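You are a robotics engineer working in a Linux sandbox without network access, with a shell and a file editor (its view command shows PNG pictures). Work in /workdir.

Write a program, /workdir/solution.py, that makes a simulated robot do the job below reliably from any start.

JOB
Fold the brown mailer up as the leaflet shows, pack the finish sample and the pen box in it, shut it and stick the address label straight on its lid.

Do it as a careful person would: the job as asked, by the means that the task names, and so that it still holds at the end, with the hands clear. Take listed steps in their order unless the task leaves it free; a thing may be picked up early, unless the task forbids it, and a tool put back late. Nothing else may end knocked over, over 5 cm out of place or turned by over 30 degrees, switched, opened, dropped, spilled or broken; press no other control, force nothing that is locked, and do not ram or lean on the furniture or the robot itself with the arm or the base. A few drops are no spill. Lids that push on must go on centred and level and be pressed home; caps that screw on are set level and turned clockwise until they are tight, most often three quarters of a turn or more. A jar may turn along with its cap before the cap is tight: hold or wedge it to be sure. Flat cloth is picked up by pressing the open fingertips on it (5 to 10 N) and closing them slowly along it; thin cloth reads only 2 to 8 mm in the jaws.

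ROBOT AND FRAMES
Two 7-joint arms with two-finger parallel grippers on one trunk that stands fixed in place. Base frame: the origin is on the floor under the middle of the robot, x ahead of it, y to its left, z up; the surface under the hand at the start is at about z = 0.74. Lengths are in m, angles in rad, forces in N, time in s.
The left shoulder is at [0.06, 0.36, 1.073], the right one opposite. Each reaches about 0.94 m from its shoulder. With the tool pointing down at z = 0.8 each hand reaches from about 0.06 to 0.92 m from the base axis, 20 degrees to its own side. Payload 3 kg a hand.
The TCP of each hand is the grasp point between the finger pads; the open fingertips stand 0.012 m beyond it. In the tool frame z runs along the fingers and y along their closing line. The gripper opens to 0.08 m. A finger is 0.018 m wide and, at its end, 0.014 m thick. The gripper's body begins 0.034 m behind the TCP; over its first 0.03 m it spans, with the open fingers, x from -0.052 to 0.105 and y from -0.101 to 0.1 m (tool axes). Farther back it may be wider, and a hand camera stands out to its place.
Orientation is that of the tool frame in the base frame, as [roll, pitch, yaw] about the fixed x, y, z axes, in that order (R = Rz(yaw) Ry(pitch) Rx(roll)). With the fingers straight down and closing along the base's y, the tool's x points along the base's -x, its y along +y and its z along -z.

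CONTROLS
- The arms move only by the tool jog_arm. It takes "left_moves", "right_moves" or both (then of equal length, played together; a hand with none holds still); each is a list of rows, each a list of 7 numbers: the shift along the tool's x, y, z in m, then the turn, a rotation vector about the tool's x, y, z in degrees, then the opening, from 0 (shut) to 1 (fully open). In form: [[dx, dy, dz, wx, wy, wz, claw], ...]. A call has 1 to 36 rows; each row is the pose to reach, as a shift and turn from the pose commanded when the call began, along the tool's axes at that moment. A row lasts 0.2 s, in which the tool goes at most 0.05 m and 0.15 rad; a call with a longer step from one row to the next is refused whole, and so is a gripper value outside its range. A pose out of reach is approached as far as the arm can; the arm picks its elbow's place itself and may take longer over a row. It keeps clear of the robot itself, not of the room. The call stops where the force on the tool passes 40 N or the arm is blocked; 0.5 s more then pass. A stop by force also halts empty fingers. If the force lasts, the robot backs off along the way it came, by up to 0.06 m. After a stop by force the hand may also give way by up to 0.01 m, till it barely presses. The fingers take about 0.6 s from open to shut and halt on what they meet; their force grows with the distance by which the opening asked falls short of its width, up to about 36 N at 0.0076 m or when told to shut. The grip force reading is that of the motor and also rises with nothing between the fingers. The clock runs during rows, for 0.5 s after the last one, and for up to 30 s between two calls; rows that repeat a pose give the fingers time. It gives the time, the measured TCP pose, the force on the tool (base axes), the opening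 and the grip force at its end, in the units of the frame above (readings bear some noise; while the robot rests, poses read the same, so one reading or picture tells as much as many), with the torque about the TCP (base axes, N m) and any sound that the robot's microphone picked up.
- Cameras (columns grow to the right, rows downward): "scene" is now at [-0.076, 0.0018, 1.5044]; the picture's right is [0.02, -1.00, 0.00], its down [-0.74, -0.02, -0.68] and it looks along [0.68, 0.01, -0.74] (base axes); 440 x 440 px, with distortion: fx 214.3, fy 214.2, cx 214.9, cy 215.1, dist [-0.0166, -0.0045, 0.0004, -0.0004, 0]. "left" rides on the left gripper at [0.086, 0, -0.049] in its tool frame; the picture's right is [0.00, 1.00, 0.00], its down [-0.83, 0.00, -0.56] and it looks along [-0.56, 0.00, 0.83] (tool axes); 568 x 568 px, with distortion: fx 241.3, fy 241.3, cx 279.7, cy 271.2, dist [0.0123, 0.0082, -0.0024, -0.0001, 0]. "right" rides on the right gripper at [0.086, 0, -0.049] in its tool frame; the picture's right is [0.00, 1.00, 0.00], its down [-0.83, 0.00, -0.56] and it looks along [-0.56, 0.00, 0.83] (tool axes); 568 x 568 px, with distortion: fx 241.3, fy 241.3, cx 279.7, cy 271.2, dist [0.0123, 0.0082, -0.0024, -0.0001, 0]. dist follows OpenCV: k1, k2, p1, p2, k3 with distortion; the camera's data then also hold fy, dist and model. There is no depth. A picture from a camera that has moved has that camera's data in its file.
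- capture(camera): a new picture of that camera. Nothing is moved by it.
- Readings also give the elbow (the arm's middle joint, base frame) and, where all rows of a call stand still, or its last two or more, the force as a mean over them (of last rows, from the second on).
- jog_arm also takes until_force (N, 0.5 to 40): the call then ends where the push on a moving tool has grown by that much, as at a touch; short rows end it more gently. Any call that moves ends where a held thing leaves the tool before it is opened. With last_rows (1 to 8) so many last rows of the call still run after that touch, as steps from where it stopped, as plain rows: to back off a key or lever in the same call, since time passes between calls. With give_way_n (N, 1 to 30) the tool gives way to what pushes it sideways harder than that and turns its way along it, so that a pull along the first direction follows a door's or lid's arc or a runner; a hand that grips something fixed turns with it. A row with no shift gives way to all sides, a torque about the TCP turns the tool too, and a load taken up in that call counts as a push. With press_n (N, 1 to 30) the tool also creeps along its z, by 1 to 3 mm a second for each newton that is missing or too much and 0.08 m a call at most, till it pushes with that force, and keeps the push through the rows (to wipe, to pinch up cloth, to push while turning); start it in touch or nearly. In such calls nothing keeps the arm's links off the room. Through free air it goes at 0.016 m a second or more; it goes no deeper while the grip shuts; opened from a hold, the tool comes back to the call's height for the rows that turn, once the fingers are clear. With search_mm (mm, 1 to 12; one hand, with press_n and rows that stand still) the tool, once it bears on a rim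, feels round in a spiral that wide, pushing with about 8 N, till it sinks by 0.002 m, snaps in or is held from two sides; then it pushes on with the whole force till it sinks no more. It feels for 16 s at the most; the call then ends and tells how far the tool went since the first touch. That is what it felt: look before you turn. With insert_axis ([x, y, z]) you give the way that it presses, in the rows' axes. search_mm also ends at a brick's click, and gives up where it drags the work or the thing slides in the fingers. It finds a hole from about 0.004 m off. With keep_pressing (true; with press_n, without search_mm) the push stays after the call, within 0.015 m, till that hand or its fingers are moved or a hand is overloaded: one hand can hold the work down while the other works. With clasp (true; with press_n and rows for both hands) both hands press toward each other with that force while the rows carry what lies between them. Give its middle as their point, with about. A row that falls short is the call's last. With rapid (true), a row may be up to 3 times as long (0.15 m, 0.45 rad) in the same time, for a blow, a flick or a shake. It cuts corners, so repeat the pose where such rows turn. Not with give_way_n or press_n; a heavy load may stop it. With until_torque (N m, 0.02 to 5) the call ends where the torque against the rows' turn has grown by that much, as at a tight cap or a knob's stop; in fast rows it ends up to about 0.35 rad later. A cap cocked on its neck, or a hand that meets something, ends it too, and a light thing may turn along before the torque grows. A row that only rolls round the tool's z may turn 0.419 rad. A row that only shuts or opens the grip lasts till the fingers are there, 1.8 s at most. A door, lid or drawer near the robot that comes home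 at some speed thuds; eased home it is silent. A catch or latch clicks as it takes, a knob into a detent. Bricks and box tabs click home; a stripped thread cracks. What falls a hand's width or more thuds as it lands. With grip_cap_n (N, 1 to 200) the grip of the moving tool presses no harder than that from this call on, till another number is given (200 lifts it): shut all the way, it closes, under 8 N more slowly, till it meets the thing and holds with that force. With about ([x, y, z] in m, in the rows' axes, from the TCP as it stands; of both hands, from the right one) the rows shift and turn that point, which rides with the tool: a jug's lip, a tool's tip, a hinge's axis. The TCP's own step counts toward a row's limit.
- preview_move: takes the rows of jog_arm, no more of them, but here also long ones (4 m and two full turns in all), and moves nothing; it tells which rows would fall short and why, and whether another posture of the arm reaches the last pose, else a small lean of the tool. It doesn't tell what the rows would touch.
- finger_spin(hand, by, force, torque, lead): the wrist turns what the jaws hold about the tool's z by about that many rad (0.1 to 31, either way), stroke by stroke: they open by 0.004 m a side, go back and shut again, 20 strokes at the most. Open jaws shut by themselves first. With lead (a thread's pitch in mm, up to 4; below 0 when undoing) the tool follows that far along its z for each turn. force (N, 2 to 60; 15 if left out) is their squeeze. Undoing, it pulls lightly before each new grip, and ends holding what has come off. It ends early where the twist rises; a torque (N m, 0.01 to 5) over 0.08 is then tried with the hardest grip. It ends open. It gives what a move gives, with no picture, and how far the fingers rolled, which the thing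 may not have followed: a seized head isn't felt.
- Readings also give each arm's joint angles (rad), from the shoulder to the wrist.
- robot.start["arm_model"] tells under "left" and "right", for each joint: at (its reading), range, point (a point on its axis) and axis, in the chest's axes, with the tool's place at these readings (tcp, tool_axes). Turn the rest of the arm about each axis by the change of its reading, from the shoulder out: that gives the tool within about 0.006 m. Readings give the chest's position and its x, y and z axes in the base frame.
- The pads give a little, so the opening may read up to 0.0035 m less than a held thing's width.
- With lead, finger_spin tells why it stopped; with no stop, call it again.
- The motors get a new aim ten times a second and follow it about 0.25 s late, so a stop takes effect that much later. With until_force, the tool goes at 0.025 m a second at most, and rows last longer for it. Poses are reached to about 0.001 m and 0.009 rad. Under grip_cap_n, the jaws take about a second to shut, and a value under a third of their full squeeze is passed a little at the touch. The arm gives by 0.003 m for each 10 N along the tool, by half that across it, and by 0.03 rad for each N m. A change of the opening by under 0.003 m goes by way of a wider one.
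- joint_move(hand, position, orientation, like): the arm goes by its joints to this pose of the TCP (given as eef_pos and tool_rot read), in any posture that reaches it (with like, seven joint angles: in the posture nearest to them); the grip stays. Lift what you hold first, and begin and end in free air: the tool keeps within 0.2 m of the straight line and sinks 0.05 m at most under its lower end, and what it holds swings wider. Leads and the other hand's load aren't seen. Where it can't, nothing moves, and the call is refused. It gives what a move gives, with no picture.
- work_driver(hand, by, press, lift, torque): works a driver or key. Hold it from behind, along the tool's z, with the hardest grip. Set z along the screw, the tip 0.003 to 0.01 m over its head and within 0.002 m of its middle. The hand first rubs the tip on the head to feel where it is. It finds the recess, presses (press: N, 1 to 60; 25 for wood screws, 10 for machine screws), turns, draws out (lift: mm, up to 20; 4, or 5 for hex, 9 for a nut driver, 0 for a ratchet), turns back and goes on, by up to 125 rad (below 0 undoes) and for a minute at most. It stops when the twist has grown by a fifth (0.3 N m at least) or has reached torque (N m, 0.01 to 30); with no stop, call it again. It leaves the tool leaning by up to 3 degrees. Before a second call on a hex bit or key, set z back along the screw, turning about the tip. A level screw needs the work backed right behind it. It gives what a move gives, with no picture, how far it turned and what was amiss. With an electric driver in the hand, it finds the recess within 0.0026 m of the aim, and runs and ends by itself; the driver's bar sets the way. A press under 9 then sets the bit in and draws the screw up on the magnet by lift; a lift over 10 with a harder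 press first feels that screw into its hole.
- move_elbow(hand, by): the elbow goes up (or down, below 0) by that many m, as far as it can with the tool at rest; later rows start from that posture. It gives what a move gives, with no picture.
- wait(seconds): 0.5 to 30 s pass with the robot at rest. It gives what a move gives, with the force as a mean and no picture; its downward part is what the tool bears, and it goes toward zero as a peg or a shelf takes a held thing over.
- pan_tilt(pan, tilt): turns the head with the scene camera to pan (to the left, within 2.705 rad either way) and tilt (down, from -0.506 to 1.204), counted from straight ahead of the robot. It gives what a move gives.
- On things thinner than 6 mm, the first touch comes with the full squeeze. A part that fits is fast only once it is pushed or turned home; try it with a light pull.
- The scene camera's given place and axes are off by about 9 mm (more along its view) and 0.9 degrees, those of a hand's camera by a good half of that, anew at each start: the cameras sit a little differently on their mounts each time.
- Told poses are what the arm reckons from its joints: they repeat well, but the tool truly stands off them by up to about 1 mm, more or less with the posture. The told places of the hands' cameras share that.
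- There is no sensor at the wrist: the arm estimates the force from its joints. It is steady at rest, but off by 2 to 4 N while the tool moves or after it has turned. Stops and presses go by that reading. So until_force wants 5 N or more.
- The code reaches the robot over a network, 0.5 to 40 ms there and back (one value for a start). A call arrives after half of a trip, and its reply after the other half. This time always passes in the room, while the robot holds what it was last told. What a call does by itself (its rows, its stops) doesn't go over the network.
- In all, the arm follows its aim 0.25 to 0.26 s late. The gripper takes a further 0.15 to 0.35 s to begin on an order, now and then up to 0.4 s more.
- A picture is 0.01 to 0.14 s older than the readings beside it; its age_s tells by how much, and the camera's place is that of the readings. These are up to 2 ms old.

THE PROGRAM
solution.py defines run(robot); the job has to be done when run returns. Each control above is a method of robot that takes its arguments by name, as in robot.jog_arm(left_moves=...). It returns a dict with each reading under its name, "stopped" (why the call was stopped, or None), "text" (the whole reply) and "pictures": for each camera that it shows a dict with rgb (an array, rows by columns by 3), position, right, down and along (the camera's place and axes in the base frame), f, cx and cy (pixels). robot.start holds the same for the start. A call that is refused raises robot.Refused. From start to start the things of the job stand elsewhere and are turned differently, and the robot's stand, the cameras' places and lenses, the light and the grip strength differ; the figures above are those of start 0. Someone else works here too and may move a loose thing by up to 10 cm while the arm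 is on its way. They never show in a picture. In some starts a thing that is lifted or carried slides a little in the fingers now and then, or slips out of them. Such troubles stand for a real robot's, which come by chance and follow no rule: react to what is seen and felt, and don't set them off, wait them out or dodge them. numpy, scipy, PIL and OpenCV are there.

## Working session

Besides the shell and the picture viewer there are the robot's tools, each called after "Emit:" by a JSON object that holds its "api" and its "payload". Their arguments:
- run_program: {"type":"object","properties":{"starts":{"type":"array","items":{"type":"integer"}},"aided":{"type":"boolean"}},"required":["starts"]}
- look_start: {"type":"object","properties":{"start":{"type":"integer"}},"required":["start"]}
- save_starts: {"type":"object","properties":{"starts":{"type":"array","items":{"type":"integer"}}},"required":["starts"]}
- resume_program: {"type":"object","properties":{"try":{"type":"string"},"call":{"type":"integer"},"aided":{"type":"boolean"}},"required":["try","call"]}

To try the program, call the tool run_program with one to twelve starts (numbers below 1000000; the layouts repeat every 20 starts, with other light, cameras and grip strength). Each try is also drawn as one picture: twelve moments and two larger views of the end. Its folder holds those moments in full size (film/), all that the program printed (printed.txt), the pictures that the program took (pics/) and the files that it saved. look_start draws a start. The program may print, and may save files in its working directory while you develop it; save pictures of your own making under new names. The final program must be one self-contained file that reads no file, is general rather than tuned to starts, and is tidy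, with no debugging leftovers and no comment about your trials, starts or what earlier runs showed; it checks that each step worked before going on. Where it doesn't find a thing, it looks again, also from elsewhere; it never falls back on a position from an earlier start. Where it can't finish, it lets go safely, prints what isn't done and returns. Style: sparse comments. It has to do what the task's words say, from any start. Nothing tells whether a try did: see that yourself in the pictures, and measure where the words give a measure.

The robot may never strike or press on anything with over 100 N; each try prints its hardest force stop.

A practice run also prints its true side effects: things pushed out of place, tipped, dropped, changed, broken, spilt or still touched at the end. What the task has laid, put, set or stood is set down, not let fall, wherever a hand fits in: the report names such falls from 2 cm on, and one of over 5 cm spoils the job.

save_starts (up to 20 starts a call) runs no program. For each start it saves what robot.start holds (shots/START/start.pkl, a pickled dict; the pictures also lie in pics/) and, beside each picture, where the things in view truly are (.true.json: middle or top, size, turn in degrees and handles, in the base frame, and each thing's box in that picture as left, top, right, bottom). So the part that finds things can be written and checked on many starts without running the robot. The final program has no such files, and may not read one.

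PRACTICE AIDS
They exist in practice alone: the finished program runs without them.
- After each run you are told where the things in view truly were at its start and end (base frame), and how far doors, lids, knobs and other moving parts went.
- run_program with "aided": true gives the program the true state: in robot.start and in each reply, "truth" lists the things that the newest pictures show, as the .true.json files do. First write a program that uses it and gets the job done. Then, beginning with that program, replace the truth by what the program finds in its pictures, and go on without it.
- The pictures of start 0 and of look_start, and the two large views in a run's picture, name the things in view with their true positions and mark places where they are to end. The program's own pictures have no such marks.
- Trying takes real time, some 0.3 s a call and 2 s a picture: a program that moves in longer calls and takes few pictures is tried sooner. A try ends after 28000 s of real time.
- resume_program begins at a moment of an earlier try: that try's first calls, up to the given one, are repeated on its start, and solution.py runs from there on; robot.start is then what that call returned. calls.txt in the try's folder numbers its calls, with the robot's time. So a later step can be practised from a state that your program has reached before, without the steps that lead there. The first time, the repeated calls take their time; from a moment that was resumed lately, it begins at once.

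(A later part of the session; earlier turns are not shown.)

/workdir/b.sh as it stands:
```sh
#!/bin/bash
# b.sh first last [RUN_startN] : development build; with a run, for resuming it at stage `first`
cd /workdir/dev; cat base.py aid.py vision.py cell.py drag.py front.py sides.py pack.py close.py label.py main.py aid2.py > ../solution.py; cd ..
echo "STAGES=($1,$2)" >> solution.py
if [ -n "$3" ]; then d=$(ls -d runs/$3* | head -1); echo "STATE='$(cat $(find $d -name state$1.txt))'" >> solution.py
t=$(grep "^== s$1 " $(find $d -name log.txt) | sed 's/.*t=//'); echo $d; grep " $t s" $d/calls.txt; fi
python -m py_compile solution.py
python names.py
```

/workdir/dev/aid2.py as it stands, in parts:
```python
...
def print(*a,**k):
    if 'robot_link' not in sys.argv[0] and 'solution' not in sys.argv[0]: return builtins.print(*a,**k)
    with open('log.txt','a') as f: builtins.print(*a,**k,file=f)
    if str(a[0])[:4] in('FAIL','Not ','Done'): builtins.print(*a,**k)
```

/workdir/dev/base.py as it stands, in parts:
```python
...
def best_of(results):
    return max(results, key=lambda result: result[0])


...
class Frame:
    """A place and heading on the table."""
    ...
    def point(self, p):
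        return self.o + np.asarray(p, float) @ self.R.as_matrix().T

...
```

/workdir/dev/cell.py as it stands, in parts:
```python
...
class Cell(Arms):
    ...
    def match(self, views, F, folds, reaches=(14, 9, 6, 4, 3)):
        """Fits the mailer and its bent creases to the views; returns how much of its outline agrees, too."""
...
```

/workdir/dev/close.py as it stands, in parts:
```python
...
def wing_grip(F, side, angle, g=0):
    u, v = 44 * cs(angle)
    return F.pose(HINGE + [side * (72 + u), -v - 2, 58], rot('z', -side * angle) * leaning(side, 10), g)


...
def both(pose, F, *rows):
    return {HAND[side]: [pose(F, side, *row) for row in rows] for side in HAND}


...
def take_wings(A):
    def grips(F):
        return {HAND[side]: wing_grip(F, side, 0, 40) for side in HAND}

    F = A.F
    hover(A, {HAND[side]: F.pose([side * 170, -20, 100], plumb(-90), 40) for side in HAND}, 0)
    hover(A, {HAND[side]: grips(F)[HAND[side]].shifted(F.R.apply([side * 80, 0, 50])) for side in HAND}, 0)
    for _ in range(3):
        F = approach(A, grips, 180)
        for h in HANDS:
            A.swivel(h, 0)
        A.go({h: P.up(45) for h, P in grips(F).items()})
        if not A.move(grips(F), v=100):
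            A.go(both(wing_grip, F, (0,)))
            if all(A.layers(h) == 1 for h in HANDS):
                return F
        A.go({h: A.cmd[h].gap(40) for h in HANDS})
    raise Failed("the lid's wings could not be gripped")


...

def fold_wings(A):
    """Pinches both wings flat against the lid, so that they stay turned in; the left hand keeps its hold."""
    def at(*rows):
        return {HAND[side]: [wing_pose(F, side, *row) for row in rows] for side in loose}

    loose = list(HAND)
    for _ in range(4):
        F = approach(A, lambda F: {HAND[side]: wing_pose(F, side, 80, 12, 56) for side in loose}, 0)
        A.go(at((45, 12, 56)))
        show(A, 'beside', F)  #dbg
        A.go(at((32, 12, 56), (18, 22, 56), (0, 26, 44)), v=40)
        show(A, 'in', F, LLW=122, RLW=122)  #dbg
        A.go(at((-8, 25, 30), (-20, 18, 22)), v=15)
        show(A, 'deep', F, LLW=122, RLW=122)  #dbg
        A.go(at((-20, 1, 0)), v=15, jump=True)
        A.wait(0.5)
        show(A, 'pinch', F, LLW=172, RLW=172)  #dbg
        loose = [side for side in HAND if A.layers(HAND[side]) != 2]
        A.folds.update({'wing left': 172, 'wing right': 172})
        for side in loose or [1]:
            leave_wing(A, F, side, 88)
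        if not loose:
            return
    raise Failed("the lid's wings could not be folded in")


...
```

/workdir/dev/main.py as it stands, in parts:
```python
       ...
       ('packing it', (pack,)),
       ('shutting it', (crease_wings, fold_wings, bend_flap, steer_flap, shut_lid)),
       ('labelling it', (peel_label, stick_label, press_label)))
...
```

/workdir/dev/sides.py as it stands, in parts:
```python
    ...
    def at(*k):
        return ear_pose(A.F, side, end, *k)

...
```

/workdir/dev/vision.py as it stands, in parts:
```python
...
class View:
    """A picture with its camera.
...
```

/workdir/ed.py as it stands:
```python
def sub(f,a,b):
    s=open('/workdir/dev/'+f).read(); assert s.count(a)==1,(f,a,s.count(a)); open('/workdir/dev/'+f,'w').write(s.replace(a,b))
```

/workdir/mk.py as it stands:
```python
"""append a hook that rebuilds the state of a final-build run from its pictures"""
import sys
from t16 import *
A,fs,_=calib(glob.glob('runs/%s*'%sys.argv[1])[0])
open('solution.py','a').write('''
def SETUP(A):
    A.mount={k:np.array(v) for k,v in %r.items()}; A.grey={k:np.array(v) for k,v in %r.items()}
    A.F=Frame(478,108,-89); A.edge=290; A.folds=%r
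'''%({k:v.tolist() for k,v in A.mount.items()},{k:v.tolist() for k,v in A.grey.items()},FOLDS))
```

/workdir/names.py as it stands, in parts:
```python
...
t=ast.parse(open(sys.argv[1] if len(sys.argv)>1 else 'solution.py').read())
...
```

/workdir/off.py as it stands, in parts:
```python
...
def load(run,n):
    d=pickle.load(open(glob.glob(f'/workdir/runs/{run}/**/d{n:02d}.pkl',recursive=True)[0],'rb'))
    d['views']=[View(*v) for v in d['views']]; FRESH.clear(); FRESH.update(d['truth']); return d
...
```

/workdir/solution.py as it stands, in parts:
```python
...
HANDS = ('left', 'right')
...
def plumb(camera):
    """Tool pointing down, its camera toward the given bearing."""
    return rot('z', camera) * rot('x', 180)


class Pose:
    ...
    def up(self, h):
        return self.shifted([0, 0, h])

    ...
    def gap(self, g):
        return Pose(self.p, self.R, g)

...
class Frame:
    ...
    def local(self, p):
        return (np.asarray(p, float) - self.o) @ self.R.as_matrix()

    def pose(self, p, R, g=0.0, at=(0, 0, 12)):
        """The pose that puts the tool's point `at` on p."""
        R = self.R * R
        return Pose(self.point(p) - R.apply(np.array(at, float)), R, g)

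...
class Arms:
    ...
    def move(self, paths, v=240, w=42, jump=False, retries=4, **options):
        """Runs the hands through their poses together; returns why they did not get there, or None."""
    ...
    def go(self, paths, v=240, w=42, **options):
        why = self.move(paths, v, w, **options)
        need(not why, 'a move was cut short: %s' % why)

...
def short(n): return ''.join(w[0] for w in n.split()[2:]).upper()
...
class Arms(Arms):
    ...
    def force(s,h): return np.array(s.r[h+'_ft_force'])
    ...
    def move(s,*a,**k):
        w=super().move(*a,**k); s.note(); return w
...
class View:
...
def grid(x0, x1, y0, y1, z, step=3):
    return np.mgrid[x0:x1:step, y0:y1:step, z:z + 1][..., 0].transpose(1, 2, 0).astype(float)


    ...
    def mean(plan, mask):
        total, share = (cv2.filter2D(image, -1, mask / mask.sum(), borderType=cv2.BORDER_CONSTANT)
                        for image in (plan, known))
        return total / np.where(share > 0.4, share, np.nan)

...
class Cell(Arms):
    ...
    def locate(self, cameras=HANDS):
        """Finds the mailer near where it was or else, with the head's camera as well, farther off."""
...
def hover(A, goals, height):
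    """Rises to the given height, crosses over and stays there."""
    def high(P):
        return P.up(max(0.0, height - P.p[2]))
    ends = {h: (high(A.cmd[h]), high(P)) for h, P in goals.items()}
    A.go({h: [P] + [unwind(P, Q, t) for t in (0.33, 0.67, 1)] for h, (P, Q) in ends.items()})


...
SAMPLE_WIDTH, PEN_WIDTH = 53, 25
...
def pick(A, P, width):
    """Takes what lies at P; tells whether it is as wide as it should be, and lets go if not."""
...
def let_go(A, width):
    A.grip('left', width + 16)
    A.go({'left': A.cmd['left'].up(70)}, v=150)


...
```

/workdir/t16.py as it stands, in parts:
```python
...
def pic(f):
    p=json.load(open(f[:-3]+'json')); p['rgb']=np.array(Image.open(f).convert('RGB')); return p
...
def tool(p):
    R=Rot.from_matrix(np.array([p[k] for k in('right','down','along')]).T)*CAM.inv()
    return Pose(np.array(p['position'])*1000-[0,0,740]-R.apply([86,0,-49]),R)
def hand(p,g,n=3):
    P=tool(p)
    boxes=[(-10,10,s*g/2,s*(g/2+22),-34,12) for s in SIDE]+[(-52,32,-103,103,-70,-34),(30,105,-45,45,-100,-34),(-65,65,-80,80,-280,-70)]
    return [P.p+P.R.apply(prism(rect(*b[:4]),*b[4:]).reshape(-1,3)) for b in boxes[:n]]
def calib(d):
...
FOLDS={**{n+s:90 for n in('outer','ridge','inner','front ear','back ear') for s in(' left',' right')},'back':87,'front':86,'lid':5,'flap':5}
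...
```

Emit:
{"api": "resume_program", "payload": {"try": "114_start6223", "call": 323, "aided": true}}

```text
start 6223: the program ran to its end; ended at 559 s after 29 calls; force stops 1, the hardest at 40 N; side effects: parcel lid is still touched; parcel left roll is still touched; picture: runs/115_start6223/film.png
truly, at the start (base frame, m): brown mailer middle [0.578, 0.047, 0.741], turned 73.0 degrees; finish sample middle [0.655, 0.292, 0.748], turned -96.0 degrees; brown mailer inside top [0.574, 0.048, 0.743], turned 73.0 degrees; pen box middle [0.418, 0.286, 0.748], turned -141.0 degrees; address label middle [0.437, -0.309, 0.815], turned -84.0 degrees; brown mailer left inner wall middle [0.526, -0.123, 0.741], turned to -0.0 degrees (shut 90.0, open 0.0); brown mailer left wall top middle [0.536, -0.092, 0.741], turned to -0.0 degrees (shut 90.0, open 0.0); brown mailer left outer wall middle [0.545, -0.061, 0.741], turned to -0.0 degrees (shut 90.0, open 0.0); brown mailer right lid wing middle [0.451, 0.183, 0.741], turned to 0.0 degrees (shut 90.0, open 0.0); label feeder middle [0.48, -0.305, 0.777], turned -84.0 degrees; brown mailer right back ear middle [0.532, 0.168, 0.741], turned to 0.0 degrees (shut 90.0, open 0.0); brown mailer left front ear middle [0.624, -0.074, 0.741], turned to -0.0 degrees (shut 90.0, open 0.0); brown mailer left back ear middle [0.472, -0.028, 0.741], turned to 0.0 degrees (shut 90.0, open 0.0); brown mailer lid middle [0.424, 0.094, 0.741], turned to -0.0 degrees (shut 90.0, open 0.0); brown mailer right wall top middle [0.62, 0.187, 0.741], turned to -0.0 degrees (shut 90.0, open 0.0); brown mailer right outer wall middle [0.611, 0.155, 0.741], turned to -0.0 degrees (shut 90.0, open 0.0)
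truly, at the end (base frame, m): brown mailer middle [0.475, 0.111, 0.741], turned -89.0 degrees; address label middle [0.437, -0.309, 0.815], turned -84.0 degrees; brown mailer left wall top middle [0.473, 0.192, 0.801], turned to 88.3 degrees (shut 90.0, open 0.0); brown mailer left lid wing middle [0.472, 0.178, 0.786], turned to 103.3 degrees (shut 90.0, open 0.0); brown mailer lid middle [0.476, 0.111, 0.807], turned to 82.4 degrees (shut 90.0, open 0.0); brown mailer tuck flap middle [0.426, 0.11, 0.787], turned to 94.2 degrees (shut 90.0, open 0.0); brown mailer left outer wall middle [0.473, 0.195, 0.771], turned to 89.5 degrees (shut 90.0, open 0.0); brown mailer left front ear middle [0.441, 0.191, 0.772], turned to 89.6 degrees (shut 90.0, open 0.0); brown mailer front wall middle [0.42, 0.11, 0.77], turned to 83.6 degrees (shut 90.0, open 0.0); brown mailer right lid wing middle [0.475, 0.041, 0.785], turned to 94.5 degrees (shut 90.0, open 0.0); brown mailer right wall top middle [0.477, 0.031, 0.801], turned to 90.4 degrees (shut 90.0, open 0.0); brown mailer right front ear middle [0.444, 0.031, 0.772], turned to 89.6 degrees (shut 90.0, open 0.0); brown mailer right outer wall middle [0.477, 0.028, 0.771], turned to 89.5 degrees (shut 90.0, open 0.0); brown mailer back wall middle [0.526, 0.112, 0.771], turned to 90.5 degrees (shut 90.0, open 0.0); label feeder middle [0.48, -0.305, 0.777], turned -84.0 degrees; leaflet middle [0.873, 0.045, 0.873], turned -89.0 degrees
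truly, parts that move: brown mailer left inner wall turns from 90 (shut) to 0 (open) degrees: -0 at the start, -0 to 122.1 on the way, 90.9 at the end; brown mailer left wall top turns from 90 (shut) to 0 (open) degrees: -0 at the start, -0.4 to 90.1 on the way, 88.3 at the end; brown mailer left outer wall turns from 90 (shut) to 0 (open) degrees: -0 at the start, -0.2 to 90.6 on the way, 89.5 at the end; brown mailer right lid wing turns from 90 (shut) to 0 (open) degrees: 0 at the start, -0.3 to 172 on the way, 94.5 at the end; brown mailer right back ear turns from 90 (shut) to 0 (open) degrees: 0 at the start, -7.6 to 172 on the way, 89.5 at the end; brown mailer left front ear turns from 90 (shut) to 0 (open) degrees: -0 at the start, -0.1 to 172 on the way, 89.6 at the end; brown mailer left back ear turns from 90 (shut) to 0 (open) degrees: 0 at the start, -1.1 to 172 on the way, 89.5 at the end; brown mailer lid turns from 90 (shut) to 0 (open) degrees: -0 at the start, -1.9 to 82.4 on the way, 82.4 at the end
```

```bash
cd /workdir && cat $(find runs/115_* -name log.txt) | cut -c1-170; grep -n "def shut_lid" -A22 dev/close.py
```

```text
loc#1 t=543 0.99 d(-5.0 -1.1 1.7) err(0.1 -0.2 -0.3)
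box [0.477, 0.113, 0.741] -87.0 0 err [-0.1  0.2  0. ]
     finish sample [ 1.8 -4.1 11. ] None 4.0 0
     pen box [-0.2 15.  28. ] None -85.0 0
     ler tuck flap [  0.9 -21.1 125. ] 105.5 None None
     wn mailer lid [  0.2  23.  102. ] 31.6 None None
     ight lid wing [70.4  5.3 91. ] 94.5 None None
     left lid wing [-66.8   5.5  91. ] 103.4 None None
== s14 [0.1,0.5,-0.2,2.4,1.4,1.5,0.2] [0.7,0.5,0.1,1.9,0.1,0.9,-0.8] t=543.3
STOP 547.0 stopped in row 6 (left hand): the force on the tool changed by as much as was asked; the c [] []
steady z73.5 t=548 M(1 0 1) 0/0 BW=91 FW=90 LIW=91 LLW=103 LOW=90 LWT=88 L=31 RIW=89 RLW=94 RWT=90 TF=105 l(1 -4 13|63.8)e(0 0 4/0) r(1 -1 1|50.4)
loc#2 t=550 0.99 d(-0.1 -1.7 -0.4) err(-1.0 -1.8 -0.7)
steer 40 114: 47 111 t=550 M(1 2 1) 1/0 LFE=90 L=45 TF=116 l(1 -4 12|63.8)e(0 0 4/0) r(3 -1 4|50.8)
loc#3 t=551 0.99 d(-0.2 1.2 0.3) err(-1.2 -0.6 -0.4)
steer 24 114: 63 109 t=551 M(1 1 1) 0/0 L=62 RFE=90 TF=113 l(1 -3 11|63.6)e(0 0 3/0) r(3 -2 6|50.6)e(-1 0 2/0)
== s15 [0.1,0.5,-0.2,2.4,1.6,1.4,0.2] [1.0,0.5,-0.1,2.1,-0.3,0.4,-0.5] t=551.4
box [0.477, 0.112, 0.741] -87.0 0 err [1.2 0.6 0. ]
     finish sample [ 0.8 -4.  11. ] None 4.0 0
     pen box [-1.3 14.1 28. ] None -85.0 0
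     left lid wing [-67.3  -3.5  65. ] 103.3 None None
     ler tuck flap [ -0.1 -40.   80. ] 113.2 None None
     wn mailer lid [-0.7  6.  83. ] 61.8 None None
     ight lid wing [69.9 -3.7 64. ] 94.5 None None
box [0.475, 0.111, 0.741] -89.0 0 err [ 2.1 -1.4  0. ]
     finish sample [ 0.9 -4.  11. ] None 3.0 0
     ler tuck flap [  0.2 -47.   76. ] 99.6 None None
     left lid wing [-67.1  -4.8  62. ] 103.3 None None
     wn mailer lid [-0.9  4.  81. ] 64.4 None None
     ight lid wing [69.9 -4.2 62. ] 94.5 None None
box [0.475, 0.111, 0.741] -89.0 0 err [ 2.1 -1.4  0. ]
     finish sample [ 0.9 -4.  11. ] None 3.0 0
     left lid wing [-67.1  -2.8  49. ] 103.3 None None
     wn mailer lid [ 0.  1. 69.] 78.4 None None
     ler tuck flap [  0.1 -50.   52. ] 96.7 None None
     ight lid wing [70.  -3.2 48. ] 94.5 None None
STOP 559.0 stopped in row 8 (right hand): the force on the tool changed by as much as was asked; the  [] []
box [0.475, 0.111, 0.741] -89.0 0 err [ 2.1 -1.4  0. ]
     left lid wing [-67.   -1.8  46. ] 103.3 None None
     wn mailer lid [ 0.  1. 67.] 82.4 None None
     ler tuck flap [  0.1 -49.   47. ] 94.2 None None
     ight lid wing [70.  -1.2 45. ] 94.5 None None
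== s16 [0.1,0.5,-0.2,2.4,1.6,1.4,0.2] [0.8,0.5,0.1,2.0,-0.1,0.6,-0.7] t=559.0
160:def shut_lid(A):
161-    def pressing(lid, lean):
162-        return on_pad(F, [16, *on_lid(lid, 52)], rot('x', lean) * plumb(0), 70, [0, 1, 0])
163-
164-    F = A.F
165-    A.go({'right': pressing(21, 15)}, v=6, w=8)
166-    show(A, 'let', F, L=71, TF=104)  #dbg
167-    A.go({'right': pressing(8, 0)}, v=20)
168-    show(A, 'l8', F, L=84, TF=96)  #dbg
169-    A.move({'right': pressing(0, 0).up(-12)}, v=10, until_force=18)
170-    home = A.measured('right').p[2] - 12 < 62.5
171-    show(A, 'home z%.1f' % (A.measured('right').p[2] - 12), F, L=90, TF=90)  #dbg
172-    A.go({h: A.cmd[h].up(20) for h in HANDS}, v=40)
173-    A.go({'left': lookout(F, -1), 'right': A.cmd['right'].up(40)})
174-    shut = {'wing left': 90, 'wing right': 90, 'back': 91, 'lid': 91, 'flap': 89, 'front': 84}
175-    need(home and A.bent(shut), 'the lid does not stay shut')
176-    show(A, 'shut', F, BW=91, L=92, TF=88)  #dbg
```

```bash
cd /workdir && cat > t17.py <<'E'
from t16 import *
def front_end(v,F):
    ys=np.arange(-62,-20,0.5); pts=np.array([[[x,y,20] for x in range(-20,21,4)] for y in ys],float)
    p=np.nanmean(v.at(v.teal,F.point(pts))>0.5,axis=1); k=np.argmax(p>0.5)
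    return ys[k] if p.max()>0.5 else np.nan
def job(d):
    A,fs,share=calib(d); out=d[5:]
    T=[tool(json.load(open(f[:-3]+'json'))) if 'scene' not in f else None for f in fs]
    i=[i for i,t in enumerate(T[:-1]) if t and T[i+1] and abs(t.p[2]-180)<3 and abs(T[i+1].p[2]-180)<3 and i>30]
    if not i: return out
    i=i[0]; m=(T[i].p+T[i+1].p)/2; F=Frame(m[0]-51,m[1],-88); folds=dict(FOLDS)
    for j in range(i,i+9):
        if T[j] is None or T[j].p[2]<100: break
        h='left' if 'left' in fs[j] else 'right'; p=pic(fs[j])
        v=View(p,A.mount[h],A.grey[h],hand(p,40))
        s,F,seen=best_of(A.match([v],F,{**folds,'wing left':w,'wing right':w}) for w in ((0,) if j<i+2 else (40,100)))
        out+=' | %s %.2f %.0f,%.0f: %.1f'%(h[0],s,*F.o[:2],front_end(v,F))
    return out
if __name__=='__main__':
    from multiprocessing import Pool
    cv2.setNumThreads(1)
    for r in Pool(2).map(job,sorted(sum((glob.glob('runs/%s*'%a) for a in sys.argv[1:]),[]))): print(r)
E
python t17.py 114_ 113_ 2>&1 | grep -v Warn
```

```text
113_start5004 | l 0.99 480,106: -39.5 | r 0.98 479,108: -39.5 | l 0.99 479,105: -39.5 | r 0.98 479,107: -40.0 | r 0.84 482,108: -40.5 | l 0.66 488,115: nan
113_start5020 | l 1.00 480,107: -39.0 | r 0.98 480,108: -38.0 | l 1.00 478,107: -42.0 | r 1.00 478,109: -42.0 | r 0.83 481,107: -41.5 | l 0.29 486,105: -46.0
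113_start5041 | l 1.00 479,107: -38.5 | r 0.97 479,108: -38.5 | l 1.00 477,106: nan | r 0.99 476,108: -41.0 | r 0.80 481,108: -41.5 | l 0.53 486,116: nan
113_start5062 | l 1.00 479,107: -40.5 | r 0.97 480,108: -40.5 | l 0.99 477,106: -40.5 | r 0.99 477,108: -39.5 | r 0.81 479,105: -40.0 | l 0.37 487,120: -43.5
113_start5083 | l 1.00 482,107: -43.5 | r 1.00 479,109: -41.0 | l 1.00 479,108: -42.5 | r 1.00 478,109: -41.0 | r 0.82 480,104: -42.0 | l 0.53 489,106: -42.5
113_start5105 | l 1.00 452,106: -40.0 | r 0.98 452,107: -39.0 | l 0.99 450,107: -40.0 | r 0.99 450,107: -39.5 | r 0.87 452,92: nan | r 0.94 452,92: nan | l 0.89 455,94: -40.0 | r 0.82 459,92: -39.5 | l 0.37 468,106: nan
113_start5126 | l 1.00 454,106: -39.0 | r 0.98 454,107: -39.0 | l 0.99 452,105: -41.0 | r 0.99 451,106: -40.5 | r 0.92 454,115: -41.5 | r 0.95 453,115: nan | r 0.84 454,114: -40.0 | l 0.42 460,117: -40.0
113_start5147 | l 1.00 480,106: -39.0 | r 0.99 480,107: -39.0 | l 0.99 477,105: -40.0 | r 0.99 476,107: -39.5 | l 0.88 480,95: -40.5 | l 0.97 479,94: nan | r 0.82 481,94: -39.5 | l 0.35 490,105: nan
113_start5168 | l 1.00 454,107: -40.0 | r 0.98 453,108: -39.0 | l 0.99 451,107: -40.0 | r 0.99 450,108: -40.0 | r 0.83 453,115: -39.5 | l 0.39 459,126: nan
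113_start5189 | l 1.00 478,104: -41.0 | r 0.98 478,105: -38.5 | l 0.99 475,104: -40.5 | r 0.98 476,104: -39.5 | l 0.89 477,89: -43.5 | l 0.93 477,89: -43.5 | r 0.82 480,87: -42.5 | l 0.25 486,94: -45.5
113_start5210 | l 1.00 454,107: -41.5 | r 0.97 452,108: -39.0 | l 0.99 451,107: -40.0 | r 0.99 450,108: -39.0 | r 0.81 455,111: -41.0 | l 0.55 461,120: nan
113_start5231 | l 1.00 480,107: -41.0 | r 0.98 479,109: -40.0 | l 0.99 478,107: -40.5 | r 0.99 478,109: -40.0 | r 0.84 481,111: -40.5 | l 0.62 486,121: nan
114_start6012 | l 0.99 481,106: -40.5 | r 0.98 480,108: -40.0 | l 1.00 480,107: -41.0 | r 0.99 480,111: -40.5 | r 0.91 483,126: -40.5 | r 0.95 484,127: -41.0 | r 0.84 484,126: -41.0
114_start6033 | l 1.00 479,107: -39.5 | r 1.00 479,107: -38.5 | l 0.98 476,106: -42.5 | r 0.99 476,107: -42.0 | r 0.82 479,103: -42.0
114_start6054 | l 1.00 481,106: -39.5 | r 0.98 481,107: -39.0 | l 0.99 478,105: -40.0 | r 0.98 479,108: -39.5 | r 0.84 482,103: -39.5
114_start6075 | l 1.00 479,108: -39.5 | r 0.94 478,109: -38.5 | l 0.99 478,109: -40.0 | r 1.00 476,109: -39.5 | l 0.99 484,126: nan | r 0.97 481,127: -38.5 | l 0.99 482,126: nan | r 0.99 480,127: -38.5 | r 0.83 484,123: -40.0
114_start6096 | l 0.99 452,108: -40.0 | r 1.00 452,108: -40.0 | l 0.98 449,106: -40.5 | r 0.99 452,107: -39.5
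114_start6117 | l 1.00 479,106: -41.0 | r 0.98 479,107: -40.5 | l 0.99 475,106: -40.5 | r 0.99 476,107: -40.0 | r 0.86 479,96: -40.0
114_start6138 | l 1.00 477,108: -39.0 | r 0.98 478,108: -38.5 | l 0.99 474,107: -41.5 | r 0.99 474,110: nan | r 0.81 477,104: -41.0
114_start6159 | l 1.00 481,107: -40.0 | r 0.99 480,108: -38.0 | l 0.99 480,107: -39.5 | r 0.99 479,109: -39.0 | r 0.82 482,119: -39.5
114_start6164 | l 1.00 480,106: -40.0 | r 0.98 480,107: -40.0 | l 0.99 477,103: -41.5 | r 0.99 479,105: -40.0 | r 0.83 483,88: -39.5
114_start6187 | l 1.00 479,106: -39.0 | r 0.99 480,108: -38.5 | l 0.99 476,105: -39.5 | r 0.99 477,107: -39.5 | r 0.82 480,95: -40.0
114_start6209 | l 1.00 479,108: -41.0 | r 0.99 479,109: -41.0 | l 0.98 477,108: -42.0 | r 1.00 476,111: -41.0 | r 0.83 480,112: -40.5
114_start6223 | l 1.00 478,107: -39.0 | r 0.99 478,107: -38.5 | l 0.98 473,107: -48.0 | r 0.98 473,107: -48.5 | r 0.82 471,110: -48.5
```

```bash
cd /workdir && grep -n "def take_wings" -A45 dev/close.py | grep dbg; ./b.sh 11 11; python mk.py 114_start6223; cat > hook1.py <<'E'
def inbox(A,tag=''):
    T={t['name']:t for t in A.r.get('truth',[])}
    if 'brown mailer' not in T: return print(tag,'no box')
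    b=T['brown mailer']; B=Frame(b['centre'][0]*1000,b['centre'][1]*1000,b['yaw'])
    print(tag,'t=%.1f'%A.r['time'],b['centre'],b['yaw'],b['tilt'],*['%s %s'%(n[:3],np.round(B.local(np.array(T[n]['centre'])*1000-[0,0,740])).astype(int)) for n in('finish sample','pen box') if n in T],
      *['%s=%.0f'%(short(n),t['now']) for n,t in sorted(T.items()) if 'lid' in n],*[np.round(A.force(h)).astype(int) for h in HANDS])
watch=inbox
HOOK=SETUP
E
cat hook1.py >> solution.py
```

```text
54-    show(A, 'wings', F, L=2)  #dbg
57-        show(A, 'spun', F, **{'LR'[side > 0] + 'LW': 100})  #dbg
59-        show(A, 'back', F, **{'LR'[side > 0] + 'LW': 48})  #dbg
63-    show(A, 'creased', F, LLW=50, RLW=50)  #dbg
```

Emit:
{"api": "resume_program", "payload": {"try": "114_start6223", "call": 285, "aided": true}}

```text
start 6223: the program crashed; ended at 479 s after 3 calls; force stops 1, the hardest at 40 N; side effects: none; picture: runs/116_start6223/film.png
truly, at the start (base frame, m): brown mailer middle [0.578, 0.047, 0.741], turned 73.0 degrees; finish sample middle [0.655, 0.292, 0.748], turned -96.0 degrees; brown mailer inside top [0.574, 0.048, 0.743], turned 73.0 degrees; pen box middle [0.418, 0.286, 0.748], turned -141.0 degrees; address label middle [0.437, -0.309, 0.815], turned -84.0 degrees; brown mailer left inner wall middle [0.526, -0.123, 0.741], turned to -0.0 degrees (shut 90.0, open 0.0); brown mailer left wall top middle [0.536, -0.092, 0.741], turned to -0.0 degrees (shut 90.0, open 0.0); brown mailer left outer wall middle [0.545, -0.061, 0.741], turned to -0.0 degrees (shut 90.0, open 0.0); brown mailer right lid wing middle [0.451, 0.183, 0.741], turned to 0.0 degrees (shut 90.0, open 0.0); label feeder middle [0.48, -0.305, 0.777],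 turned -84.0 degrees; brown mailer right back ear middle [0.532, 0.168, 0.741], turned to 0.0 degrees (shut 90.0, open 0.0); brown mailer left front ear middle [0.624, -0.074, 0.741], turned to -0.0 degrees (shut 90.0, open 0.0); brown mailer left back ear middle [0.472, -0.028, 0.741], turned to 0.0 degrees (shut 90.0, open 0.0); brown mailer lid middle [0.424, 0.094, 0.741], turned to -0.0 degrees (shut 90.0, open 0.0); brown mailer right wall top middle [0.62, 0.187, 0.741], turned to -0.0 degrees (shut 90.0, open 0.0); brown mailer right outer wall middle [0.611, 0.155, 0.741], turned to -0.0 degrees (shut 90.0, open 0.0)
truly, at the end (base frame, m): brown mailer middle [0.48, 0.106, 0.741], turned -90.0 degrees; finish sample middle [0.484, 0.107, 0.751], turned -1.0 degrees; brown mailer inside top [0.484, 0.106, 0.743], turned -90.0 degrees; pen box middle [0.504, 0.107, 0.768], turned -91.0 degrees; address label middle [0.437, -0.309, 0.815], turned -84.0 degrees; brown mailer right lid wing middle [0.531, 0.012, 0.85], turned to 1.3 degrees (shut 90.0, open 0.0); brown mailer right wall top middle [0.48, 0.025, 0.8], turned to 90.5 degrees (shut 90.0, open 0.0); brown mailer left lid wing middle [0.531, 0.199, 0.85], turned to 1.2 degrees (shut 90.0, open 0.0); brown mailer left wall top middle [0.479, 0.186, 0.801], turned to 88.7 degrees (shut 90.0, open 0.0); brown mailer right outer wall middle [0.48, 0.022, 0.771], turned to 89.5 degrees (shut 90.0, open 0.0); brown mailer left outer wall middle [0.479, 0.189, 0.771], turned to 89.5 degrees (shut 90.0, open 0.0); brown mailer right inner wall middle [0.48, 0.029, 0.772], turned to 88.8 degrees (shut 90.0, open 0.0); brown mailer left inner wall middle [0.479, 0.182, 0.772], turned to 90.6 degrees (shut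 90.0, open 0.0); brown mailer right back ear middle [0.51, 0.025, 0.771], turned to 89.5 degrees (shut 90.0, open 0.0); brown mailer left back ear middle [0.51, 0.186, 0.771], turned to 89.4 degrees (shut 90.0, open 0.0); brown mailer lid middle [0.531, 0.106, 0.85], turned to 6.3 degrees (shut 90.0, open 0.0)
truly, parts that move: brown mailer left inner wall turns from 90 (shut) to 0 (open) degrees: -0 at the start, -0 to 122.1 on the way, 90.6 at the end; brown mailer left wall top turns from 90 (shut) to 0 (open) degrees: -0 at the start, -0.4 to 90.1 on the way, 88.7 at the end; brown mailer left outer wall turns from 90 (shut) to 0 (open) degrees: -0 at the start, -0.2 to 90.6 on the way, 89.5 at the end; brown mailer right lid wing turns from 90 (shut) to 0 (open) degrees: 0 at the start, -0.3 to 2.3 on the way, 1.3 at the end; brown mailer right back ear turns from 90 (shut) to 0 (open) degrees: 0 at the start, -7.6 to 172 on the way, 89.5 at the end; brown mailer left front ear turns from 90 (shut) to 0 (open) degrees: -0 at the start, -0.1 to 172 on the way, 89.4 at the end; brown mailer left back ear turns from 90 (shut) to 0 (open) degrees: 0 at the start, -1.1 to 172 on the way, 89.4 at the end; brown mailer lid turns from 90 (shut) to 0 (open) degrees: -0 at the start, -1.9 to 18.4 on the way, 6.3 at the end
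Traceback (most recent call last):
  File "solution.py", line 1742, in run
    try: trial(robot)
         ~~~~~^^^^^^^
  File "solution.py", line 1740, in trial
    step(A)
    ~~~~^^^
  File "solution.py", line 1346, in crease_wings
    if not A.locate().near(bench(A, 345), 30, 10):
                           ~~~~~^^^^^^^^
  File "solution.py", line 1580, in bench
    return Frame(min(A.edge + 207, 480), np.clip(feeder(A)[1] + room, 105, 250), -90)
                                                 ~~~~~~^^^
  File "solution.py", line 1488, in feeder
    return upright(A.places['address label']).point([0, 43, 0])
                   ~~~~~~~~^^^^^^^^^^^^^^^^^
KeyError: 'address label'
```

```bash
cd /workdir && cat $(find runs/116_* -name log.txt) | cut -c1-170
```

```text
== s11 [0.5,0.2,0.0,2.5,-0.0,0.4,0.6] [1.3,0.2,-0.6,2.5,0.2,0.5,-0.3] t=476.9
 t=478.8 [0.48, 0.106, 0.741] -90.0 0 fin [-1  4 11] pen [-1 24 28] LLW=1 RLW=1 [-3  2  1] [-1  0  0]
loc#1 t=479 1.00 d(1.1 1.9 -1.1) err(-0.9 -0.1 -0.1)
```

```bash
cd /workdir && sed -i "s/A.edge=290; /A.edge=290; A.places={'address label':Frame(437,-309,-84)}; /" mk.py; ./b.sh 11 11; python mk.py 114_start6223; cat hook1.py >> solution.py
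```

```text
(no output)
```

Emit:
{"api": "resume_program", "payload": {"try": "114_start6223", "call": 285, "aided": true}}

```text
start 6223: the program ran to its end; ended at 509 s after 19 calls; force stops 0; side effects: none; picture: runs/117_start6223/film.png
truly, at the start (base frame, m): brown mailer middle [0.578, 0.047, 0.741], turned 73.0 degrees; finish sample middle [0.655, 0.292, 0.748], turned -96.0 degrees; brown mailer inside top [0.574, 0.048, 0.743], turned 73.0 degrees; pen box middle [0.418, 0.286, 0.748], turned -141.0 degrees; address label middle [0.437, -0.309, 0.815], turned -84.0 degrees; brown mailer left inner wall middle [0.526, -0.123, 0.741], turned to -0.0 degrees (shut 90.0, open 0.0); brown mailer left wall top middle [0.536, -0.092, 0.741], turned to -0.0 degrees (shut 90.0, open 0.0); brown mailer left outer wall middle [0.545, -0.061, 0.741], turned to -0.0 degrees (shut 90.0, open 0.0); brown mailer right lid wing middle [0.451, 0.183, 0.741], turned to 0.0 degrees (shut 90.0, open 0.0); label feeder middle [0.48, -0.305, 0.777], turned -84.0 degrees; brown mailer right back ear middle [0.532, 0.168, 0.741], turned to 0.0 degrees (shut 90.0, open 0.0); brown mailer left front ear middle [0.624, -0.074, 0.741], turned to -0.0 degrees (shut 90.0, open 0.0); brown mailer left back ear middle [0.472, -0.028, 0.741], turned to 0.0 degrees (shut 90.0, open 0.0); brown mailer lid middle [0.424, 0.094, 0.741], turned to -0.0 degrees (shut 90.0, open 0.0); brown mailer right wall top middle [0.62, 0.187, 0.741], turned to -0.0 degrees (shut 90.0, open 0.0); brown mailer right outer wall middle [0.611, 0.155, 0.741], turned to -0.0 degrees (shut 90.0, open 0.0)
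truly, at the end (base frame, m): brown mailer middle [0.474, 0.106, 0.741], turned -90.0 degrees; finish sample middle [0.476, 0.107, 0.751], turned 1.0 degrees; brown mailer inside top [0.478, 0.106, 0.743], turned -90.0 degrees; pen box middle [0.494, 0.108, 0.768], turned -90.0 degrees; address label middle [0.437, -0.309, 0.815], turned -84.0 degrees; brown mailer left lid wing middle [0.514, 0.195, 0.85], turned to 39.8 degrees (shut 90.0, open 0.0); brown mailer right lid wing middle [0.514, 0.018, 0.85], turned to 40.5 degrees (shut 90.0, open 0.0); brown mailer right wall top middle [0.474, 0.026, 0.8], turned to 90.5 degrees (shut 90.0, open 0.0); brown mailer left wall top middle [0.474, 0.187, 0.801], turned to 88.7 degrees (shut 90.0, open 0.0); brown mailer right outer wall middle [0.474, 0.023, 0.771], turned to 89.5 degrees (shut 90.0, open 0.0); brown mailer left outer wall middle [0.474, 0.19, 0.771], turned to 89.5 degrees (shut 90.0, open 0.0); brown mailer left back ear middle [0.504, 0.186, 0.771], turned to 89.4 degrees (shut 90.0, open 0.0); brown mailer left inner wall middle [0.474, 0.183, 0.772], turned to 90.6 degrees (shut 90.0, open 0.0); brown mailer right inner wall middle [0.474, 0.03, 0.772], turned to 88.8 degrees (shut 90.0, open 0.0); brown mailer right front ear middle [0.445, 0.026, 0.77], turned to 89.6 degrees (shut 90.0, open 0.0); brown mailer left front ear middle [0.445, 0.186, 0.77], turned to 89.4 degrees (shut 90.0, open 0.0)
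truly, parts that move: brown mailer left inner wall turns from 90 (shut) to 0 (open) degrees: -0 at the start, -0 to 90.6 on the way, 90.6 at the end; brown mailer left wall top turns from 90 (shut) to 0 (open) degrees: -0 at the start, -0 to 88.7 on the way, 88.7 at the end; brown mailer left outer wall turns from 90 (shut) to 0 (open) degrees: -0 at the start, -0 to 89.5 on the way, 89.5 at the end; brown mailer right lid wing turns from 90 (shut) to 0 (open) degrees: 0 at the start, 0 to 100.2 on the way, 40.5 at the end; brown mailer right back ear turns from 90 (shut) to 0 (open) degrees: 0 at the start, 0 to 89.5 on the way, 89.5 at the end; brown mailer left front ear turns from 90 (shut) to 0 (open) degrees: -0 at the start, -0 to 89.4 on the way, 89.4 at the end; brown mailer left back ear turns from 90 (shut) to 0 (open) degrees: 0 at the start, 0 to 89.4 on the way, 89.4 at the end; brown mailer lid turns from 90 (shut) to 0 (open) degrees: -0 at the start, -0 to 6.3 on the way, 4 at the end
```

```bash
cd /workdir; cat $(find runs/117_* -name log.txt) | cut -c1-170
```

```text
== s11 [0.5,0.2,0.0,2.5,-0.0,0.4,0.6] [1.3,0.2,-0.6,2.5,0.2,0.5,-0.3] t=476.9
 t=478.6 [0.48, 0.106, 0.741] -90.0 0 fin [-1  4 11] pen [-1 24 28] LLW=1 RLW=1 [-3  0  1] [-1  0  0]
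loc#1 t=479 1.00 d(1.0 1.9 -1.0) err(-1.1 -0.1 -0.0)
 t=481.1 [0.48, 0.106, 0.741] -90.0 0 fin [-1  4 11] pen [-1 24 28] LLW=1 L=6 RLW=1 [-3  1 -1] [0 1 0]
 t=484.2 [0.48, 0.106, 0.741] -90.0 0 fin [-1  4 11] pen [-1 24 28] LLW=1 RLW=1 [-3  4  0] [-2 -1 -2]
 t=485.6 [0.48, 0.106, 0.741] -90.0 0 fin [-1  4 11] pen [-1 24 28] LLW=1 L=6 RLW=1 [-3  4  1] [-1 -1 -1]
loc#2 t=486 0.96 d(0.4 -1.8 -0.3) err(-0.6 -1.9 -0.3)
 t=488.3 [0.48, 0.106, 0.741] -90.0 0 fin [-1  4 11] pen [-1 24 28] LLW=1 L=6 RLW=1 [-2  3  1] [-1 -1 -1]
 t=489.4 [0.48, 0.106, 0.741] -90.0 0 fin [-1  4 11] pen [-1 24 28] LLW=1 L=6 RLW=1 [-2  3  0] [-1 -1 -1]
 t=490.6 [0.475, 0.105, 0.741] -90.0 0 fin [-1  2 11] pen [-2 20 28] LLW=-1 L=3 RLW=1 [-1  4  1] [ 0 -1 -1]
wings t=491 M(2 -3 1) 0/0 LIW=91 LOW=90 LWT=89 L=3 RFE=90 RIW=89 ROW=90 RWT=90 l(-4 -1 1|2.5) r(1 0 -1|2.5)
 t=495.1 [0.474, 0.105, 0.742] -90.0 0 fin [ 0  3 12] pen [-1 21 29] LLW=99 L=3 RLW=1 [-4  2  0] [ 0 -2 -2]
spun t=495 M(2 -4 2) 0/0 LFE=89 LLW=99 TF=-4 l(-2 -4 0|2.5) r(2 0 -2|2.5)
 t=498.0 [0.474, 0.105, 0.742] -90.0 0 fin [-1  3 11] pen [-2 21 28] LLW=40 L=3 RLW=0 [-3  4  0] [ 0 -3 -2]
back t=498 M(2 -4 2) 0/0 LLW=40 l(-4 -3 0|2.5) r(3 0 -2|2.5)
 t=502.6 [0.474, 0.106, 0.741] -90.0 0 fin [ 0  3 11] pen [-1 21 28] LLW=40 L=3 RLW=100 [0 4 1] [ 0 -3  1]
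spun t=503 M(1 -4 1) 0/0 RLW=100 l(-4 0 1|2.5) r(3 0 1|2.5)
 t=505.5 [0.474, 0.106, 0.742] -90.0 0 fin [ 0  3 12] pen [-1 21 29] LLW=40 L=3 RLW=40 [-1  6  0] [ 0 -4  0]
back t=506 M(1 -4 2) 0/0 RLW=40 l(-6 -1 0|2.5) r(4 0 0|2.5)
 t=506.6 [0.474, 0.106, 0.741] -90.0 0 fin [-1  2 11] pen [-2 20 28] LLW=40 L=4 RLW=40 [-1  2  0] [ 1 -1  0]
 t=507.7 [0.474, 0.106, 0.741] -90.0 0 fin [-1  2 11] pen [-2 20 28] LLW=40 L=4 RLW=40 [-1  2  0] [ 1 -1  0]
 t=508.7 [0.474, 0.106, 0.741] -90.0 0 fin [-1  2 11] pen [-2 20 28] LLW=40 RLW=40 [-1  0 -1] [0 1 0]
creased t=509 M(1 -4 1) 0/0 LLW=40 RLW=40 l(0 -1 -1|29.6) r(-1 0 0|29.6)
== s12 [0.2,-0.1,-0.1,2.7,0.3,0.4,-1.0] [0.8,0.1,-0.2,2.4,0.2,0.4,-0.4] t=508.7
```

```bash
cd /workdir && PYTHONPATH=. python - <<'E'
from ed import sub
sub('close.py',"-v - 2, 58]","1 - v, 58]")
sub('close.py',"            A.go(both(wing_grip, F, (0,)))\n","            A.go(both(wing_grip, F, *((0, gap) for gap in (20, 16, 12, 8, 4, 0))))\n")
sub('close.py',"def fold_wings(A):",'''def make_way(A):
    """Sets the sample back if it has slid to where the tuck flap is to come down."""
    for _ in range(2):
        F, rest = A.locate(), A.cmd['left']
        strip = F.point(grid(-20, 21, -47, -44, 20, 1))
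        print('way', [np.round(np.nanmean(view.at(view.teal, F.point(grid(-20, 21, -50, -37, 20, 2))), axis=0), 1).tolist() for view in A.views])  #dbg
        if all(np.nan_to_num(view.at(view.teal, strip)).mean() < 0.5 for view in A.views):
            return
        beside, P, Q = (F.pose(p, plumb(-90)) for p in ([-170, -28, 100], [0, -28, 16.5], [0, -21, 16.5]))
        hover(A, {'left': beside}, 0)
        if pick(A, P.gap(76), SAMPLE_WIDTH):
            A.move({'left': [P.up(2), Q.up(2), Q]}, v=12)
            let_go(A, SAMPLE_WIDTH)
        hover(A, {'left': beside}, 0)
        hover(A, {'left': rest}, 0)


def fold_wings(A):''')
sub('main.py',"(crease_wings, fold_wings,","(crease_wings, make_way, fold_wings,")
E
sed -i "s/np.round(np.nanmean(view.at(view.teal, F.point(grid(-20, 21, -50, -37, 20, 2))), axis=0), 1).tolist()/' '.join('%.1f' % v for v in np.nanmean(view.at(view.teal, F.point(grid(-20, 21, -50, -37, 20, 2))), axis=0))/" dev/close.py
./b.sh 11 13; python mk.py 114_start6223; cat hook1.py >> solution.py
```

```text
(no output)
```

Emit:
{"api": "resume_program", "payload": {"try": "114_start6223", "call": 285, "aided": true}}

```text
start 6223: the program ran to its end; ended at 528 s after 31 calls; force stops 0; side effects: parcel lid is still touched; parcel left dust is still touched; picture: runs/118_start6223/film.png
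truly, at the start (base frame, m): brown mailer middle [0.578, 0.047, 0.741], turned 73.0 degrees; finish sample middle [0.655, 0.292, 0.748], turned -96.0 degrees; brown mailer inside top [0.574, 0.048, 0.743], turned 73.0 degrees; pen box middle [0.418, 0.286, 0.748], turned -141.0 degrees; address label middle [0.437, -0.309, 0.815], turned -84.0 degrees; brown mailer left inner wall middle [0.526, -0.123, 0.741], turned to -0.0 degrees (shut 90.0, open 0.0); brown mailer left wall top middle [0.536, -0.092, 0.741], turned to -0.0 degrees (shut 90.0, open 0.0); brown mailer left outer wall middle [0.545, -0.061, 0.741], turned to -0.0 degrees (shut 90.0, open 0.0); brown mailer right lid wing middle [0.451, 0.183, 0.741], turned to 0.0 degrees (shut 90.0, open 0.0); label feeder middle [0.48, -0.305, 0.777], turned -84.0 degrees; brown mailer right back ear middle [0.532, 0.168, 0.741], turned to 0.0 degrees (shut 90.0, open 0.0); brown mailer left front ear middle [0.624, -0.074, 0.741], turned to -0.0 degrees (shut 90.0, open 0.0); brown mailer left back ear middle [0.472, -0.028, 0.741], turned to 0.0 degrees (shut 90.0, open 0.0); brown mailer lid middle [0.424, 0.094, 0.741], turned to -0.0 degrees (shut 90.0, open 0.0); brown mailer right wall top middle [0.62, 0.187, 0.741], turned to -0.0 degrees (shut 90.0, open 0.0); brown mailer right outer wall middle [0.611, 0.155, 0.741], turned to -0.0 degrees (shut 90.0, open 0.0)
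truly, at the end (base frame, m): brown mailer middle [0.478, 0.104, 0.742], turned -87.0 degrees; finish sample middle [0.482, 0.105, 0.752], turned 2.0 degrees; brown mailer inside top [0.482, 0.104, 0.743], turned -87.0 degrees; pen box middle [0.501, 0.106, 0.769], turned -88.0 degrees; address label middle [0.437, -0.309, 0.815], turned -84.0 degrees; brown mailer left lid wing middle [0.525, 0.157, 0.85], turned to 172.0 degrees (shut 90.0, open 0.0); brown mailer lid middle [0.531, 0.106, 0.85], turned to 5.2 degrees (shut 90.0, open 0.0); brown mailer right lid wing middle [0.513, 0.035, 0.85], turned to 94.4 degrees (shut 90.0, open 0.0); brown mailer tuck flap middle [0.53, 0.106, 0.926], turned to -4.3 degrees (shut 90.0, open 0.0); brown mailer left wall top middle [0.474, 0.184, 0.801], turned to 88.7 degrees (shut 90.0, open 0.0); brown mailer left back ear middle [0.504, 0.185, 0.771], turned to 89.4 degrees (shut 90.0, open 0.0); brown mailer right wall top middle [0.482, 0.024, 0.8], turned to 90.5 degrees (shut 90.0, open 0.0); brown mailer left inner wall middle [0.474, 0.18, 0.772], turned to 90.6 degrees (shut 90.0, open 0.0); brown mailer left outer wall middle [0.474, 0.187, 0.771], turned to 89.5 degrees (shut 90.0, open 0.0); brown mailer back wall middle [0.531, 0.106, 0.771], turned to 86.9 degrees (shut 90.0, open 0.0); brown mailer right back ear middle [0.512, 0.025, 0.771], turned to 89.5 degrees (shut 90.0, open 0.0)
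truly, parts that move: brown mailer left inner wall turns from 90 (shut) to 0 (open) degrees: -0 at the start, -0 to 90.6 on the way, 90.6 at the end; brown mailer left wall top turns from 90 (shut) to 0 (open) degrees: -0 at the start, -0 to 88.7 on the way, 88.7 at the end; brown mailer left outer wall turns from 90 (shut) to 0 (open) degrees: -0 at the start, -0 to 89.5 on the way, 89.5 at the end; brown mailer right lid wing turns from 90 (shut) to 0 (open) degrees: 0 at the start, 0 to 172 on the way, 94.4 at the end; brown mailer right back ear turns from 90 (shut) to 0 (open) degrees: 0 at the start, 0 to 89.5 on the way, 89.5 at the end; brown mailer left front ear turns from 90 (shut) to 0 (open) degrees: -0 at the start, -0 to 89.4 on the way, 89.4 at the end; brown mailer left back ear turns from 90 (shut) to 0 (open) degrees: 0 at the start, 0 to 89.4 on the way, 89.4 at the end; brown mailer lid turns from 90 (shut) to 0 (open) degrees: -0 at the start, -0 to 6.3 on the way, 5.2 at the end
```

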